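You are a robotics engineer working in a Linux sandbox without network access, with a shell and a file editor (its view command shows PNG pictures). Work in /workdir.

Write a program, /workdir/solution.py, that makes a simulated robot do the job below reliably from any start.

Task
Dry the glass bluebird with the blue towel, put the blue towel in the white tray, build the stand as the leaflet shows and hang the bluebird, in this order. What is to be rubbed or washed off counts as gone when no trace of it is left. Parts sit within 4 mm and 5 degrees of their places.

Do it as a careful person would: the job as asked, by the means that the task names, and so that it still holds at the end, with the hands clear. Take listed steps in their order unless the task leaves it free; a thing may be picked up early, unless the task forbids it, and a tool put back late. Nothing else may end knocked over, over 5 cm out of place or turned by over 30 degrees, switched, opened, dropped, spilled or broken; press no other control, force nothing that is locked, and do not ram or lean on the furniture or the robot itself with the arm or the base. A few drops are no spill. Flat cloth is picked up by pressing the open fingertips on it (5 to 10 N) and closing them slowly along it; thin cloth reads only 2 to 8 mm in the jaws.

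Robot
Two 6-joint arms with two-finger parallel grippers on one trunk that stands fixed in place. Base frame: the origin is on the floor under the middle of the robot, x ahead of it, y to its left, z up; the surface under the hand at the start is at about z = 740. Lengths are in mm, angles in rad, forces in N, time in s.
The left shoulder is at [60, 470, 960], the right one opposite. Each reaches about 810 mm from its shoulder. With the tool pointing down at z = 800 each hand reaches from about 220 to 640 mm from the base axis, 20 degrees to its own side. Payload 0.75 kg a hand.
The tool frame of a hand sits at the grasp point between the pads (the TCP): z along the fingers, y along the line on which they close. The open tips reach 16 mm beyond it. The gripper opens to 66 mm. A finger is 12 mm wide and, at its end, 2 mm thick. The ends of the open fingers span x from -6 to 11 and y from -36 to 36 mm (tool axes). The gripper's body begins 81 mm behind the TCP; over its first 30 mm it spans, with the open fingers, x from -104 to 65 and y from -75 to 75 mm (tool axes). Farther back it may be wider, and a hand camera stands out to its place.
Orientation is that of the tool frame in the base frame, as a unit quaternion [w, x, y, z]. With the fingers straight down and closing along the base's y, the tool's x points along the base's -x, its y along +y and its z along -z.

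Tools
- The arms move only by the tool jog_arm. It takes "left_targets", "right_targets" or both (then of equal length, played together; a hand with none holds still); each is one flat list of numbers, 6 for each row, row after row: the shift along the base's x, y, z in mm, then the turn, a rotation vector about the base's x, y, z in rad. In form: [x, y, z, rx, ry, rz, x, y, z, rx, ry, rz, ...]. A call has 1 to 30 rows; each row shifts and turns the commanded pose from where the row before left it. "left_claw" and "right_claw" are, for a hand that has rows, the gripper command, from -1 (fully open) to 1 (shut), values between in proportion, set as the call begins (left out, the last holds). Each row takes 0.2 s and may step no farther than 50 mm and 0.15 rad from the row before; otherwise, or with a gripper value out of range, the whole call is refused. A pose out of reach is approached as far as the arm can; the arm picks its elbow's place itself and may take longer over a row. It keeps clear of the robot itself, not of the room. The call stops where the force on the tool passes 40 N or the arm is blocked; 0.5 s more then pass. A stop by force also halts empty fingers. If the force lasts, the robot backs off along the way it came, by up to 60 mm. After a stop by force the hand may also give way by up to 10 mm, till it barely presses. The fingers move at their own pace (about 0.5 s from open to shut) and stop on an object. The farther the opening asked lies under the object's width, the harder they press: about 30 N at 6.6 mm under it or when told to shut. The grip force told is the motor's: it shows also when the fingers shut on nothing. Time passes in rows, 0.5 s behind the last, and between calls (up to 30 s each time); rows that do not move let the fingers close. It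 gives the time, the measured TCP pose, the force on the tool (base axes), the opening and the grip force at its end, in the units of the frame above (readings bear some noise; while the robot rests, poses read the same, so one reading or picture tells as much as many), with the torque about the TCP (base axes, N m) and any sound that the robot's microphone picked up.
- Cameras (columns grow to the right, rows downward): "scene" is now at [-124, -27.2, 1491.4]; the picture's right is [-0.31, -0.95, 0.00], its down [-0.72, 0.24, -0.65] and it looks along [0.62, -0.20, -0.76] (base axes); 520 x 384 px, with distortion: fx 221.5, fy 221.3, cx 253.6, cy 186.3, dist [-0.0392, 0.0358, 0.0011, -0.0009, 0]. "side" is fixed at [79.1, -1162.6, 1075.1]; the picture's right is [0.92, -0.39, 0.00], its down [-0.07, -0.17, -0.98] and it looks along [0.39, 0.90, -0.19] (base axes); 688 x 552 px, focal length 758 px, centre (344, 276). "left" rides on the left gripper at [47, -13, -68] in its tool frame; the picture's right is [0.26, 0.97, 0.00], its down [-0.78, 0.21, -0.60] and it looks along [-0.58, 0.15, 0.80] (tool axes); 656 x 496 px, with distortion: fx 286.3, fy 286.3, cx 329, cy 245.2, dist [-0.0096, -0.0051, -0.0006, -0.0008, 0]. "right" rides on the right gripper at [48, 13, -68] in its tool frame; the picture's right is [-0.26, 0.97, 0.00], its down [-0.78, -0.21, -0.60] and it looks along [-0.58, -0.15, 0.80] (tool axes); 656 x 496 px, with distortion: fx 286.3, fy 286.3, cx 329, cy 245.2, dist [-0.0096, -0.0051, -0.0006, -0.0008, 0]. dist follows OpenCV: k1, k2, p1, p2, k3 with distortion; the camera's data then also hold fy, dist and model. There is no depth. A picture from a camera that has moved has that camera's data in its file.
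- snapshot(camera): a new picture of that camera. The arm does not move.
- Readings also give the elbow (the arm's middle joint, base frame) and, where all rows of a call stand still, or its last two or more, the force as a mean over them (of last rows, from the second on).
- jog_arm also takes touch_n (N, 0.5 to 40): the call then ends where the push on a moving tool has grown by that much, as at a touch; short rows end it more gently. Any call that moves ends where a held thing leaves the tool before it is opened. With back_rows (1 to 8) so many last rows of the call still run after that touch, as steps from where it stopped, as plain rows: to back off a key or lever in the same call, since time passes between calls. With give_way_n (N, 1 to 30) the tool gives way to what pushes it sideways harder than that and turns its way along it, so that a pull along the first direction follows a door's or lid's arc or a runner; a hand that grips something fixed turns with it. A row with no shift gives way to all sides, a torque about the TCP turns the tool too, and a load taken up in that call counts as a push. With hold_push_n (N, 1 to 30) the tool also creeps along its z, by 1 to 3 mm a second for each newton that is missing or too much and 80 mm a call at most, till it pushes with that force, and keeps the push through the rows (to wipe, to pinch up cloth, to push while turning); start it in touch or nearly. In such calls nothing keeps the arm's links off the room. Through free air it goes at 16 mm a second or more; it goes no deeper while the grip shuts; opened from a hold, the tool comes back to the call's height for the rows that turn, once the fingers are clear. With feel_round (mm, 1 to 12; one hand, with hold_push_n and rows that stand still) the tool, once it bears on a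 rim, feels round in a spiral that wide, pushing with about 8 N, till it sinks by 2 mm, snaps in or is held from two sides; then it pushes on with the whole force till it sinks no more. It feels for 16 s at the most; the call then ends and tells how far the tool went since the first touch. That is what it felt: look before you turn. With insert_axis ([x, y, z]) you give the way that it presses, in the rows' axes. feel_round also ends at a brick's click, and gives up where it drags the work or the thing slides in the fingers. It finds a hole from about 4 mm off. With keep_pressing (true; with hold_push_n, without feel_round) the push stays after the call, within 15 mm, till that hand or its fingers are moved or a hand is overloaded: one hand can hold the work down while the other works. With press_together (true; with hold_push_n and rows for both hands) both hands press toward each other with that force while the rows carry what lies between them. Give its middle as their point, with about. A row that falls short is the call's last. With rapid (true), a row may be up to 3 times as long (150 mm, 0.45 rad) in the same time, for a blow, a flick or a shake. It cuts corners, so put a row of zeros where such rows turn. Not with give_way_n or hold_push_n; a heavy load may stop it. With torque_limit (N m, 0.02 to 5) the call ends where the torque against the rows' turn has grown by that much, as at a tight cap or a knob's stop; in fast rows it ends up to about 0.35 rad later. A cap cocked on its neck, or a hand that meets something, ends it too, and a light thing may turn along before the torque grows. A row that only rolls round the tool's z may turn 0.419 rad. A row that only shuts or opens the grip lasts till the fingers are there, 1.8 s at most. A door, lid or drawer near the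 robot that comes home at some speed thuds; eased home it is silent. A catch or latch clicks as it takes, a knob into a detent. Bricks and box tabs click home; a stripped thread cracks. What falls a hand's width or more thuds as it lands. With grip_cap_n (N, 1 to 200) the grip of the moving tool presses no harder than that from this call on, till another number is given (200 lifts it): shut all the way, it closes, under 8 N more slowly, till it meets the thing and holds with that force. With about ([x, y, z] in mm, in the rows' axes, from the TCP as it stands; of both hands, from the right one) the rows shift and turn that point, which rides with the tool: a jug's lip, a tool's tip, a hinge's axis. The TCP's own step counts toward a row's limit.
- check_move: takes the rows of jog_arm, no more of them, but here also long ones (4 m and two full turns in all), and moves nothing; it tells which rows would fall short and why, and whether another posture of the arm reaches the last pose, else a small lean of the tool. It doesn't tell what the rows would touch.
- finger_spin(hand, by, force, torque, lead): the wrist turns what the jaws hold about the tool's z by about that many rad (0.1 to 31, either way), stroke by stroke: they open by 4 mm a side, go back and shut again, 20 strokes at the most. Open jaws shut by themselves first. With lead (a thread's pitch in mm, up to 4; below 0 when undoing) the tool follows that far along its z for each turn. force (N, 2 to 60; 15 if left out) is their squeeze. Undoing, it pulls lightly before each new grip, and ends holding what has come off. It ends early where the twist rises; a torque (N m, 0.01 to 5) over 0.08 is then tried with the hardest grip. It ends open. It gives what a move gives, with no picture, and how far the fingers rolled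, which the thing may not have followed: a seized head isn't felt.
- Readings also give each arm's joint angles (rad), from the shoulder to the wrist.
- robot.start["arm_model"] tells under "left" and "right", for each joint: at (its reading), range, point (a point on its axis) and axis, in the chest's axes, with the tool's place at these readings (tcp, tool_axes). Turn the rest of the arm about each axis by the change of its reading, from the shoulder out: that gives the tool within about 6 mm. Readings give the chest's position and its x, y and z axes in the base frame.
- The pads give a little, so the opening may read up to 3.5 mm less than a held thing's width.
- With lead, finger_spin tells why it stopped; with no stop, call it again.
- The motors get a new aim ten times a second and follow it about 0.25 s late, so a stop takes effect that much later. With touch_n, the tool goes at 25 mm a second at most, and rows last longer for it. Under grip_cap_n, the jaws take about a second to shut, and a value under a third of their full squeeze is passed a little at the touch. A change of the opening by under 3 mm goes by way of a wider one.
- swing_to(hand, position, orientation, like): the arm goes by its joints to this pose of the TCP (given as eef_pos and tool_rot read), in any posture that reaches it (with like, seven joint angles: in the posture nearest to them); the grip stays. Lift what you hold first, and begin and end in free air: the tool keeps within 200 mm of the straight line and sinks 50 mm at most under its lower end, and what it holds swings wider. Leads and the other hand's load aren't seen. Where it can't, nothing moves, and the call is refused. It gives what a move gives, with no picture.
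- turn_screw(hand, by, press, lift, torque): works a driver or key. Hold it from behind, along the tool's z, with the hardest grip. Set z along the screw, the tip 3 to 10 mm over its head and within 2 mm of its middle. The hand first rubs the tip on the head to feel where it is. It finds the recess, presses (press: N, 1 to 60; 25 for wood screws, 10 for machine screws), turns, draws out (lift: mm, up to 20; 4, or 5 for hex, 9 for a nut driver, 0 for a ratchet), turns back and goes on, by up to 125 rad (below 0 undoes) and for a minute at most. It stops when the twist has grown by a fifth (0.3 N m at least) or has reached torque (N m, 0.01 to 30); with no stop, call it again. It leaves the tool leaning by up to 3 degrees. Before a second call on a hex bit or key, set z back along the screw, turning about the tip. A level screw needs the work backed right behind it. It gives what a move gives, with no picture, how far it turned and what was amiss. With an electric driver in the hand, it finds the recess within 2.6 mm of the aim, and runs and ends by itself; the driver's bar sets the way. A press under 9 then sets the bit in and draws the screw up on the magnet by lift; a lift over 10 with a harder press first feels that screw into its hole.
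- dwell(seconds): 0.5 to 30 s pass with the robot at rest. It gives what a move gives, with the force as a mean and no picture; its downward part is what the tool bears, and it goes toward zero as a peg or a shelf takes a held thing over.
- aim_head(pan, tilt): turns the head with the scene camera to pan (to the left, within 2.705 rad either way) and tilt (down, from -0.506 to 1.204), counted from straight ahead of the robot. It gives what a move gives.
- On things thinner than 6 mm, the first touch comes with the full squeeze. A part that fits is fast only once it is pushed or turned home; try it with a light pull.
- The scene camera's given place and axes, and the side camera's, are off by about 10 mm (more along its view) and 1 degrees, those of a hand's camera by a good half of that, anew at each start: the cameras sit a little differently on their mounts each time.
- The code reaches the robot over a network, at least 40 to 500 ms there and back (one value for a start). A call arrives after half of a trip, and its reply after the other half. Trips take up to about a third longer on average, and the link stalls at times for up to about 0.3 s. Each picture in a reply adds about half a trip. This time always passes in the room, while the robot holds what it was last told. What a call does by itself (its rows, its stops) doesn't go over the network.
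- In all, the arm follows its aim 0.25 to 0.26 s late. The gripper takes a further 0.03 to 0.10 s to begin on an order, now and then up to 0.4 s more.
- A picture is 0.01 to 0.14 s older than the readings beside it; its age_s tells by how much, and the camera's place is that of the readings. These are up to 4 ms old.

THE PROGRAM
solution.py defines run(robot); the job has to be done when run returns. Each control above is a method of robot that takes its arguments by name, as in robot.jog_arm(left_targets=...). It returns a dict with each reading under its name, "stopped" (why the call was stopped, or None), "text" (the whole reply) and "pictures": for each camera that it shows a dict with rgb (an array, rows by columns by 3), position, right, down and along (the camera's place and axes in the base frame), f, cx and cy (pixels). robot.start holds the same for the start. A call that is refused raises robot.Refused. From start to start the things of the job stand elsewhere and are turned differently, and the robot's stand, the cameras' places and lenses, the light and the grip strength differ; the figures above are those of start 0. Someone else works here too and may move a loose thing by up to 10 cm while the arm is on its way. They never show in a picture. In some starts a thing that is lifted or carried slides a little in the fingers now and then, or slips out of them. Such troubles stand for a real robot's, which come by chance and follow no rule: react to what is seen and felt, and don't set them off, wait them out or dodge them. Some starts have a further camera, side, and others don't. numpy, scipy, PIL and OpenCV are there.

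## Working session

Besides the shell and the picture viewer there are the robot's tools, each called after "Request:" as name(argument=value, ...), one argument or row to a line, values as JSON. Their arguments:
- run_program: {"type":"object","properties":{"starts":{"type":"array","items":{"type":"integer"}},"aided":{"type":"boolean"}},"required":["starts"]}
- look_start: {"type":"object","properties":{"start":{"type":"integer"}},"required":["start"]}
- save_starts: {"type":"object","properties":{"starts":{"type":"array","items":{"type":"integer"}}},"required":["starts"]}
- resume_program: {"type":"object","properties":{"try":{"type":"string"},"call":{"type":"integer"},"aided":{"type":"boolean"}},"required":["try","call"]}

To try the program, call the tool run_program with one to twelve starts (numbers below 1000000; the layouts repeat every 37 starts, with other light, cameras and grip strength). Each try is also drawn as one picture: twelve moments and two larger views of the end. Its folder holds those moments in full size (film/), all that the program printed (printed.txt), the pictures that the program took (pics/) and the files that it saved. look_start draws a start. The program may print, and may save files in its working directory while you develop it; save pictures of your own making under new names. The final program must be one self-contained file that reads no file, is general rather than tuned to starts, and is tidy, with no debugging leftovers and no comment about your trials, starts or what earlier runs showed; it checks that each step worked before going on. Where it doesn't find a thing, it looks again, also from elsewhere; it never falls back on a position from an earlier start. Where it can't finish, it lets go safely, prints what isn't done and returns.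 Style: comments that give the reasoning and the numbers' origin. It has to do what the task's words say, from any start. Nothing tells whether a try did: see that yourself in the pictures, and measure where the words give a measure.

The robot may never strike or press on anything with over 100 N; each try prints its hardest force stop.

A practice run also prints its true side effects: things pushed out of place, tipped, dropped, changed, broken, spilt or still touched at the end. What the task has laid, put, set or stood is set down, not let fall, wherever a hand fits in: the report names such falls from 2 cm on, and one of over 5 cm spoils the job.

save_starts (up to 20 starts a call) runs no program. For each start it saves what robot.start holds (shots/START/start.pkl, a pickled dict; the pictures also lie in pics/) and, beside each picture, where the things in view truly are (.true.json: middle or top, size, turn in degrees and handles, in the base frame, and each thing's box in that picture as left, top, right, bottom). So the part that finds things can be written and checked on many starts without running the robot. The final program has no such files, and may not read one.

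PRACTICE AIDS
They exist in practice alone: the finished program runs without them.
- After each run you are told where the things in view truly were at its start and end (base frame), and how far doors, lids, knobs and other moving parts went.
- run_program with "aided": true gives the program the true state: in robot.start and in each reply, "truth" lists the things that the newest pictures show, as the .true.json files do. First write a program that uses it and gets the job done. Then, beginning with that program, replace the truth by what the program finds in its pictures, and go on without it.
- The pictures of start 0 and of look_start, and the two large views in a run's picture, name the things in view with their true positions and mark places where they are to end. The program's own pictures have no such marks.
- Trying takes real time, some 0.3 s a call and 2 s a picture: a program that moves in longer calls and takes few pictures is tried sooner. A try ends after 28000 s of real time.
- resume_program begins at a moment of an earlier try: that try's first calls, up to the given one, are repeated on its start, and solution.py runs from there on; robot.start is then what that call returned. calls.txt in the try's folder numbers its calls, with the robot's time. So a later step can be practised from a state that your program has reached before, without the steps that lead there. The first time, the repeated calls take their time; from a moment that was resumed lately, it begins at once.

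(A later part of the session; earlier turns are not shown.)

```bash
cd /workdir && ls -R src dev && cat src/a_geom.py
```

```text
dev:
aid.py
base.py
cal.pkl
dv.py
e1.py
errmodel.py
fitbase.py
last.sh
m.png
m2.png
mk.sh
mont.py
mounts.pkl
ortho0.py
t.py
t2.py
tab.py

src:
a_geom.py
c_vision.py
d_models.py
e_belief.py
f_arm.py
import numpy as np
import cv2
from scipy import ndimage
from scipy.optimize import least_squares
from scipy.spatial.transform import Rotation

# ----------------------------------------------------------------------------------------------
# Geometry. A pose is a 4 x 4 matrix in the base frame; lengths are in mm, angles in rad.
# ----------------------------------------------------------------------------------------------
TABLE = 740.0
EX, EY, EZ = np.eye(3)


class Trouble(Exception):
    """A step did not work as it should."""


def vec(*a):
    return np.array(a, float)


def unit(v):
    v = np.asarray(v, float)
    return v / np.maximum(np.linalg.norm(v, axis=-1, keepdims=True), 1e-12)


def norm(v):
    return float(np.linalg.norm(v))


def wrap(a, period=2 * np.pi):
    return (a + period / 2) % period - period / 2


def turn(w):
    return cv2.Rodrigues(np.asarray(w, float))[0]


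def turn_of(R):
    return Rotation.from_matrix(R).as_rotvec()


def about(axis, a):
    """Turns about x (0), y (1) or z (2) for any array of angles."""
    a = np.asarray(a, float)
    i, j = (axis + 1) % 3, (axis + 2) % 3
    R = np.zeros(a.shape + (3, 3))
    R[..., axis, axis] = 1
    R[..., i, i] = R[..., j, j] = np.cos(a)
    R[..., j, i] = np.sin(a)
    R[..., i, j] = -np.sin(a)
    return R


def pose(p=(0, 0, 0), R=np.eye(3)):
    p, R = np.asarray(p, float), np.asarray(R, float)
    T = np.zeros(np.broadcast_shapes(p.shape[:-1], R.shape[:-2]) + (4, 4))
    T[..., :3, :3], T[..., :3, 3], T[..., 3, 3] = R, p, 1
    return T


def flat(x, y, yaw, z=TABLE):
    return pose((x, y, z), about(2, yaw))


def inv(T):
    return np.linalg.inv(T)


def at(T, p):
    """Points p of the frame T in the frame that T is given in."""
    return np.asarray(p, float) @ T[:3, :3].T + T[:3, 3]


def shifted(T, d):
    return pose(T[..., :3, 3] + d, T[..., :3, :3])


def nudged(T, x):
    """T shifted by x[:3] and turned by x[3:6] about its own origin (outer axes)."""
    return pose(T[:3, 3] + x[:3], turn(x[3:6]) @ T[:3, :3])


def gap_between(A, B):
    """The nudge that takes A to B."""
    return np.r_[B[:3, 3] - A[:3, 3], turn_of(B[:3, :3] @ A[:3, :3].T)]


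def yaw_of(T):
    return float(np.arctan2(T[1, 0], T[0, 0]))


def heading(a):
    return vec(np.cos(a), np.sin(a), 0)


def tool_axes(azimuth, tilt, roll=0.0):
    """Fingers down, then leant by tilt so that they point toward azimuth, then rolled about their
    own axis. With no roll the jaws close along a level line and the camera hangs underneath."""
    return about(2, azimuth) @ about(1, np.pi - np.asarray(tilt)) @ about(2, roll)


# ----------------------------------------------------------------------------------------------
# Arm kinematics. The link lengths and joint ranges are those of robot.start["arm_model"].
# Joints: waist, shoulder, elbow, forearm roll, wrist pitch, wrist roll; the left arm's waist and
# rolls count the other way round, which is undone when they are read.
# ----------------------------------------------------------------------------------------------
SHOULDER = {"left": vec(60, 470, 960), "right": vec(60, -470, 960)}
UPPER_ARM, UPPER_KINK, FOREARM, HAND = 305.9, 0.1974, 300.0, 199.8
# The ranges less a margin. The wrist pitch stays positive and the elbow a little bent: that keeps
# every path in joint space clear of the two singular postures.
Q_LOW = vec(-2.0, -1.2, 0.40, -2.9, 0.15, -2.95)
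Q_HIGH = vec(2.0, 1.19, 2.95, 2.9, 2.10, 2.95)


def forward(side, q):
    """Tool pose, elbow and wrist centre for any array of joint vectors."""
    q = np.asarray(q, float)
    R = about(2, q[..., 0])
    elbow = SHOULDER[side] + UPPER_ARM * (R @ about(1, q[..., 1] + UPPER_KINK))[..., 2]
    R = R @ about(1, q[..., 1] + q[..., 2])
    wrist = elbow + FOREARM * R[..., 2]
    R = R @ about(2, q[..., 3]) @ about(1, q[..., 4]) @ about(2, q[..., 5])
    return pose(wrist + HAND * R[..., 2], R), elbow, wrist


def inverse(side, T):
    """Joint vectors (elbow up) for any array of tool poses; NaN where the arm is too short."""
    R = T[..., :3, :3]
    w = T[..., :3, 3] - HAND * R[..., 2] - SHOULDER[side]
    c = ((w * w).sum(-1) - UPPER_ARM ** 2 - FOREARM ** 2) / (2 * UPPER_ARM * FOREARM)
    bend = np.arccos(np.where(np.abs(c) <= 1, c, np.nan))
    waist = np.arctan2(w[..., 1], w[..., 0])
    lean = (np.arctan2(np.hypot(w[..., 0], w[..., 1]), w[..., 2])
            - np.arctan2(FOREARM * np.sin(bend), UPPER_ARM + FOREARM * c))
    M = np.swapaxes(about(2, waist) @ about(1, lean + bend), -1, -2) @ R
    return np.stack([waist, lean - UPPER_KINK, bend + UPPER_KINK, np.arctan2(M[..., 1, 2], M[..., 0, 2]),
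                     np.arccos(np.clip(M[..., 2, 2], -1, 1)), np.arctan2(M[..., 2, 1], -M[..., 2, 0])], -1)


def joint_room(q):
    """The least distance of any joint from its limit; negative where a pose is out of reach."""
    return np.nan_to_num(np.minimum(q - Q_LOW, Q_HIGH - q).min(-1), nan=-1.0)


# ----------------------------------------------------------------------------------------------
# Clearance. The robot and what it carries are sets of balls (x, y, z, radius), the room is boxes.
# ----------------------------------------------------------------------------------------------
def balls_along(a, b, r, step=None):
    a, b = np.asarray(a, float), np.asarray(b, float)
    n = int(np.ceil(norm(b - a) / (step or 1.2 * r))) + 1
    return np.c_[np.linspace(a, b, n), np.full(n, r)]


def finger_balls(opening):
    """A finger tapers from its 2 x 12 mm end at z = 16 to about 40 mm at the slide."""
    one = [(0, 2, 11, 6), (0, 4, 1, 7.5), (0, 7, -12, 10), (0, 11, -28, 13), (0, 15, -46, 18), (0, 18, -66, 21)]
    return np.array([(x, s * (opening / 2 + y), z, r) for s in (-1, 1) for x, y, z, r in one], float)


def palm_balls(side):
    """The slide (150 mm wide), the bracket on the -x side, the motor and the hand's camera."""
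    y = -13 if side == "left" else 13
    return np.vstack([balls_along((0, -58, -99), (0, 58, -99), 26, 20), balls_along((-35, 0, -112), (-82, 0, -108), 30, 24),
                      balls_along((0, 0, -130), (0, 0, -200), 36), balls_along((49, y, -71), (40, y, -95), 16)])


class Box:
    def __init__(self, T, low, high):
        low, high = np.asarray(low, float), np.asarray(high, float)
        self.centre, self.axes, self.half = at(T, (low + high) / 2), T[:3, :3], (high - low) / 2

    def distance(self, p):
        d = np.abs((p - self.centre) @ self.axes) - self.half
        return np.linalg.norm(np.maximum(d, 0), axis=-1) + np.minimum(d.max(-1), 0)


def clearance(balls, boxes):
    """The least gap between each set of balls (..., n, 4) and the boxes."""
    least = np.full(balls.shape[:-2], 1e3)
    points = balls[..., :3].reshape(-1, 3)
    low, high = np.nanmin(points, 0), np.nanmax(points, 0)
    for box in boxes:
        reach = np.abs(box.axes) @ box.half + 120
        if np.all(box.centre - reach < high) and np.all(box.centre + reach > low):
            least = np.minimum(least, (box.distance(balls[..., :3]) - balls[..., 3]).min(-1))
    return least


def moved_balls(T, balls):
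    centres = balls[:, :3] @ np.swapaxes(T[..., :3, :3], -1, -2) + T[..., None, :3, 3]
    return np.concatenate([centres, np.broadcast_to(balls[:, 3:], centres.shape[:-1] + (1,))], -1)


def link_balls(side, elbow, wrist):
    s = np.linspace(0, 1, 8)[:, None]
    upper = SHOULDER[side] + s[3:] * (elbow[..., None, :] - SHOULDER[side])
    fore = elbow[..., None, :] + s * (wrist - elbow)[..., None, :]
    centres = np.concatenate([upper, fore], -2)
    return np.concatenate([centres, np.full(centres.shape[:-1] + (1,), 42.0)], -1)


def find_path(start, goal, free, rng):
    """A path in joint space, as a list of corners: straight if that is free, else by two random
    trees that grow toward each other, then shortened. free(q) tells it for an array of postures."""
    weight = vec(3, 3, 2, 0.6, 0.8, 0.5)        # about the lever of each joint, in 200 mm

    def steps(a, b):
        return np.linspace(a, b, int(norm((b - a) * weight) / 0.05) + 2)[1:]

    def clear(a, b):
        return bool(free(steps(a, b)).all())

    def grow(tree, target):
        near = int(np.argmin(np.linalg.norm((np.array([n for n, _ in tree]) - target) * weight, axis=1)))
        line = steps(tree[near][0], target)
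        ok = free(line)
        n = len(line) if ok.all() else int(np.argmin(ok)) - 1
        if n > 0:
            tree.append((line[n - 1], near))
        return n > 0, ok.all()

    def branch(tree):
        out, k = [], len(tree) - 1
        while k is not None:
            out.append(tree[k][0])
            k = tree[k][1]
        return out

    if clear(start, goal):
        return [start, goal]
    trees = [[(start, None)], [(goal, None)]]
    for k in range(400):
        a, b = trees[k % 2], trees[1 - k % 2]
        sample = start + rng.random() * (goal - start) + rng.normal(size=6) * (0.15 + k / 400) / np.sqrt(weight)
        sample[1] -= 0.3 * rng.random()          # the free room is above the table
        if grow(a, np.clip(sample, Q_LOW, Q_HIGH))[0] and grow(b, a[-1][0])[1]:
            path = branch(trees[0])[::-1] + branch(trees[1])[1:]
            break
    else:
        return None
    for _ in range(40):
        if len(path) < 3:
            break
        i, j = np.sort(rng.choice(len(path) - 1, 2, replace=False))
        a, b = (path[k] + rng.random() * (path[k + 1] - path[k]) for k in (i, j))
        if clear(a, b):
            path = path[:i + 1] + [a, b] + path[j + 1:]
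    return path
```

```bash
cd /workdir && cat src/c_vision.py src/d_models.py
```

```text
# ----------------------------------------------------------------------------------------------
# Pictures
# ----------------------------------------------------------------------------------------------
class View:
    """One picture, balanced on the grey table, with the camera's lens and its place as told."""

    def __init__(self, picture):
        rgb = picture["rgb"].astype(np.float32)
        some = rgb[::4, ::4].reshape(-1, 3)
        top, low = some.max(1), some.min(1)
        grey = some[(low > 45) & (top < 245) & (top - low < 0.3 * top)]
        white = np.median(grey / grey.mean(1, keepdims=True), 0) * np.median(grey.mean(1)) if len(grey) > 200 else 130.0
        self.rgb = (rgb / white).astype(np.float32)         # the table reads about 1, 1, 1
        self.height, self.width = rgb.shape[:2]
        self.focal = vec(picture["f"], picture.get("fy", picture["f"]))
        self.middle = vec(picture["cx"], picture["cy"])
        self.lens = np.asarray(picture.get("dist", np.zeros(5)), float)
        axes = np.column_stack([picture["right"], picture["down"], picture["along"]])
        self.told = pose(picture["position"], Rotation.from_matrix(axes).as_matrix())
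        self.camera = self.told
        self.hidden = np.zeros(rgb.shape[:2], bool)

    def bent(self, n):
        k1, k2, p1, p2, k3 = self.lens
        x, y = n[..., 0], n[..., 1]
        r = np.minimum(x * x + y * y, 3.0)                  # past the picture's corners the model folds back
        g = 1 + r * (k1 + r * (k2 + r * k3))
        return np.stack([x * g + 2 * p1 * x * y + p2 * (r + 2 * x * x), y * g + p1 * (r + 2 * y * y) + 2 * p2 * x * y], -1)

    def pixel(self, points, camera=None):
        camera = self.camera if camera is None else camera
        d = (np.asarray(points, float) - camera[:3, 3]) @ camera[:3, :3]
        return self.middle + self.focal * self.bent(np.clip(d[..., :2] / np.maximum(d[..., 2:], 1e-3), -20, 20))

    def ray(self, pixels):
        want = (np.asarray(pixels, float) - self.middle) / self.focal
        n = want.copy()
        for _ in range(5):
            n += want - self.bent(n)
        return unit(np.concatenate([n, np.ones(n.shape[:-1] + (1,))], -1) @ self.camera[:3, :3].T)

    def on_level(self, pixels, z):
        d, eye = self.ray(pixels), self.camera[:3, 3]
        return eye + d * ((z - eye[2]) / np.minimum(d[..., 2:], -1e-3))

    def sees(self, pixels, border=3):
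        u, v = pixels[..., 0], pixels[..., 1]
        inside = (u > border) & (u < self.width - 1 - border) & (v > border) & (v < self.height - 1 - border)
        return inside & ~self.hidden[np.clip(v, 0, self.height - 1).astype(int), np.clip(u, 0, self.width - 1).astype(int)]

    def sample(self, pixels, image=None):
        image = self.rgb if image is None else image
        flat_ = pixels.reshape(-1, pixels.shape[-2], 2).astype(np.float32)
        out = cv2.remap(image, flat_[..., 0], flat_[..., 1], cv2.INTER_LINEAR, borderMode=cv2.BORDER_REPLICATE)
        return out.reshape(pixels.shape[:-1] + image.shape[2:])


# ----------------------------------------------------------------------------------------------
# Models and their fit to pictures. A model is a list of shapes in the thing's own frame. Each
# shape gives the points of its outline as seen from an eye, and says which lines of sight it
# blocks. An outline point carries its way out of the shape and a contrast: the weights of red,
# green and blue that are higher inside than outside.
# ----------------------------------------------------------------------------------------------
WARM = vec(0.6, 0.4, -1.0)          # brass or oak against anything grey, however bright
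DARK = vec(-0.33, -0.33, -0.33)     # slate against the table
BRIGHT = -DARK
GLOW = vec(0.9, 0.7, -0.6)          # a lit brass or oak face against slate or shade
HOLE = vec(-1.0, -0.8, 0.0)         # a hole in brass or oak
YELLOW = vec(-0.8, 2.2, -1.4)       # brass against oak as well as against grey


def outline(points, tangents, outward, contrast):
    points = np.asarray(points, float)
    return np.hstack([points] + [np.broadcast_to(a, points.shape) for a in (tangents, outward, contrast)])


def spaced(a, b, step):
    n = max(int(norm(b - a) / step), 2)
    return a + (b - a) * ((np.arange(n) + 0.5) / n)[:, None]


class Prism:
    """A rectangle (x0, x1, y0, y1, z) swept to another. skip names the faces (axis, end) whose
    edges do not count, such as the one on the table, which contact shadow blurs."""

    def __init__(self, lower, upper, contrast, step=4.0, skip=()):
        c = np.array([[[(r[i], r[2 + j], r[4]) for r in (lower, upper)] for j in (0, 1)] for i in (0, 1)], float)
        self.normals, self.offsets, self.edges = np.zeros((3, 2, 3)), np.zeros((3, 2)), []
        for axis, end in np.ndindex(3, 2):
            face = c.take(end, axis)
            n = unit(np.cross(face[1, 1] - face[0, 0], face[0, 1] - face[1, 0]))
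            n *= np.sign(n @ (face.mean((0, 1)) - c.mean((0, 1, 2))))
            self.normals[axis, end], self.offsets[axis, end] = n, n @ face[0, 0]
        for k, a, b in np.ndindex(3, 2, 2) if contrast is not None else ():
            one, two = ((k + 1) % 3, a), ((k + 2) % 3, b)
            if one not in skip and two not in skip:
                p, q = np.transpose(c, (one[0], two[0], k, 3))[a, b]
                way = unit(self.normals[one] + self.normals[two])
                self.edges.append((one, two, outline(spaced(p, q, step), unit(q - p), way, contrast)))
        self.corners = c.reshape(-1, 3)

    def outline(self, eye):
        facing = self.normals @ eye > self.offsets
        return [rows for one, two, rows in self.edges if facing[one] != facing[two]]

    def blocks(self, points, eye):
        normals = self.normals.reshape(6, 3)
        depth, rate = self.offsets.ravel() - 0.3 - points @ normals.T, (eye - points) @ normals.T
        t = depth / np.where(np.abs(rate) < 1e-9, 1e-9, rate)
        return np.where(rate < 0, t, 0).max(1).clip(0) < np.where(rate >= 0, t, 1).min(1).clip(None, 1)


def cuboid(low, high, contrast, step=4.0, skip=()):
    return Prism((low[0], high[0], low[1], high[1], low[2]), (low[0], high[0], low[1], high[1], high[2]), contrast, step, skip)


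class Cylinder:
    def __init__(self, a, b, radius, contrast, step=4.0):
        self.a, self.b, self.radius = np.asarray(a, float), np.asarray(b, float), radius
        self.contrast, self.step, self.axis = contrast, step, unit(self.b - self.a)

    def outline(self, eye):
        across = eye - self.a - (eye - self.a) @ self.axis * self.axis
        c = self.radius / max(norm(across), 1e-6)
        if c >= 1 or self.contrast is None:
            return []
        u = unit(across)
        ways = [c * u + s * np.sqrt(1 - c * c) * np.cross(self.axis, u) for s in (-1, 1)]
        return [outline(spaced(self.a, self.b, self.step) + self.radius * w, self.axis, w, self.contrast) for w in ways]

    def blocks(self, points, eye):
        d, o = eye - points, points - self.a
        da, oa = d @ self.axis, o @ self.axis
        dr, orr = d - da[:, None] * self.axis, o - oa[:, None] * self.axis
        a, b = (dr * dr).sum(1) + 1e-9, (dr * orr).sum(1)
        root = b * b - a * ((orr * orr).sum(1) - (self.radius - 0.3) ** 2)
        s = np.sqrt(np.maximum(root, 0))
        da = np.where(np.abs(da) < 1e-9, 1e-9, da)
        caps = np.array([0.3 - oa, norm(self.b - self.a) - 0.3 - oa]) / da
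        return (root > 0) & (np.maximum(np.maximum((-b - s) / a, caps.min(0)), 0)
                             < np.minimum(np.minimum((-b + s) / a, caps.max(0)), 1))


class Mark:
    """A closed line (counter-clockwise about its normal) on a flat face."""

    def __init__(self, corners, normal, contrast, step=2.0):
        corners, self.normal = np.asarray(corners, float), np.asarray(normal, float)
        parts = []
        for a, b in zip(corners, np.roll(corners, -1, 0)):
            points = spaced(a, b, step) if norm(b - a) > 1.5 * step else [(a + b) / 2]
            parts.append(outline(points, unit(b - a), np.cross(unit(b - a), self.normal), contrast))
        self.rows = np.vstack(parts)

    def outline(self, eye):
        return [self.rows] if unit(eye - self.rows[0, :3]) @ self.normal > 0.15 else []

    def blocks(self, points, eye):
        return np.zeros(len(points), bool)


def circle(centre, radius, contrast, up=1, n=20):
    a = up * np.arange(n) * 2 * np.pi / n
    ring = np.c_[np.cos(a), np.sin(a), 0 * a] * radius / np.cos(np.pi / n)
    return Mark(np.asarray(centre, float) + ring, up * EZ, contrast, step=99)


def rectangle(centre, half_x, half_y, contrast, step=2.0, up=1):
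    corners = np.array([(-1, -1, 0), (1, -1, 0), (1, 1, 0), (-1, 1, 0)][::up]) * (half_x, half_y, 0)
    return Mark(np.asarray(centre, float) + corners, up * EZ, contrast, step)


def visible_outline(view, camera, things, k):
    """The outline points of things[k] that the camera sees; things is a list of (model, pose)."""
    model, T = things[k]
    eye = camera[:3, 3]
    rows = [r for shape in model for r in shape.outline(at(inv(T), eye))]
    if not rows:
        return np.zeros((0, 12))
    rows = np.vstack(rows)
    world = at(T, rows[:, :3])
    keep = view.sees(view.pixel(world, camera)) & ((world - eye) @ camera[:3, 2] > 20)
    for other, U in things:
        back = inv(U)
        for shape in other:
            keep &= ~shape.blocks(at(back, world), at(back, eye))
    return rows[keep]


def find_edges(view, camera, T, rows, reach):
    """For each outline point the best edge within reach pixels across it: its pixel, the
    outline's normal there and the edge's strength."""
    p = view.pixel(at(T, rows[:, :3]), camera)
    t = unit(view.pixel(at(T, rows[:, :3] + 0.1 * rows[:, 3:6]), camera) - p)
    n = np.c_[t[:, 1], -t[:, 0]]
    out = view.pixel(at(T, rows[:, :3] + 0.1 * rows[:, 6:9]), camera) - p
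    n *= np.where((n * out).sum(1) < 0, -1, 1)[:, None]
    s = np.arange(-reach - 2, reach + 2.01, 0.5)
    line = p[:, None] + s[:, None] * n[:, None]
    colours = sum(view.sample(line + side * t[:, None]) for side in (-1.0, 0.0, 1.0)) / 3
    fall = -ndimage.gaussian_filter1d((colours * rows[:, None, 9:]).sum(-1), 1.6, axis=1, order=1) * 2
    fall *= view.sees(line, 1)
    peak = np.zeros(fall.shape, bool)
    peak[:, 3:-3] = ((fall[:, 1:-1] >= fall[:, :-2]) & (fall[:, 1:-1] > fall[:, 2:]))[:, 2:-2]
    worth = np.where(peak, np.sqrt(np.maximum(fall, 0)) * np.exp(-0.5 * (s / (0.8 * reach)) ** 2), 0)
    i, j = np.arange(len(p)), np.clip(worth.argmax(1), 1, len(s) - 2)
    a, b, c = fall[i, j - 1], fall[i, j], fall[i, j + 1]
    offset = s[j] + 0.25 * np.clip((a - c) / np.minimum(a - 2 * b + c, -1e-9), -1, 1)
    return p + offset[:, None] * n, n, np.where(worth.max(1) > 0, b, 0)



# ----------------------------------------------------------------------------------------------
# The things, measured in close pictures from the hands
# ----------------------------------------------------------------------------------------------
def finger_model(s):
    def across(a, b):
        return sorted((s * a, s * b))
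    return [Prism((-13.8, 16.0, *across(3.5, 17.4), -20), (-1.15, 8.75, *across(0, 1.8), 16), DARK, 1.5, [(2, 0)])]


FINGERS = {s: finger_model(s) for s in (-1, 1)}
# The hump at a finger's root, as corners of its hull; it only serves to mask the picture.
FINGER_HUMP = np.array([(x, y, z) for x in (-18.5, 20.5) for y, z in ((4, -26), (19, -26), (29, -36), (33, -46), (28, -62), (4, -62))], float)


def fingers_at(opening):
    return [(FINGERS[s], pose((0, s * opening / 2, 0))) for s in (-1, 1)]


def finger_mask(view, mount, opening):
    mask = np.zeros((view.height, view.width), np.uint8)
    for s in (-1, 1):
        for corners in (FINGERS[s][0].corners, FINGER_HUMP * (1, s, 1)):
            hull = cv2.convexHull(view.pixel(corners + (0, s * opening / 2, 0), mount).astype(np.float32))
            cv2.fillConvexPoly(mask, np.round(hull).astype(np.int32), 1)
    return cv2.dilate(mask, np.ones((7, 7), np.uint8)) > 0


# The base: origin under its middle, x along it, the name plate toward -y.
SLAB_TOP, SOCKET_TOP, SOCKET_X, SOCKET_RADIUS = 20.5, 34.0, 75.5, 9.7
BASE = [cuboid((-100, -45, 0), (100, 45, SLAB_TOP), DARK, 5.0, [(2, 0)]), rectangle((0, -31, SLAB_TOP + 0.3), 35.4, 9.25, GLOW, 3.0)]
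for _x in (-SOCKET_X, SOCKET_X):
    BASE += [Cylinder((_x, 0, SLAB_TOP), (_x, 0, SOCKET_TOP), SOCKET_RADIUS, None),
             circle((_x, 0, SOCKET_TOP), SOCKET_RADIUS, GLOW), circle((_x, 0, SOCKET_TOP), 4.86, HOLE, n=12)]
```

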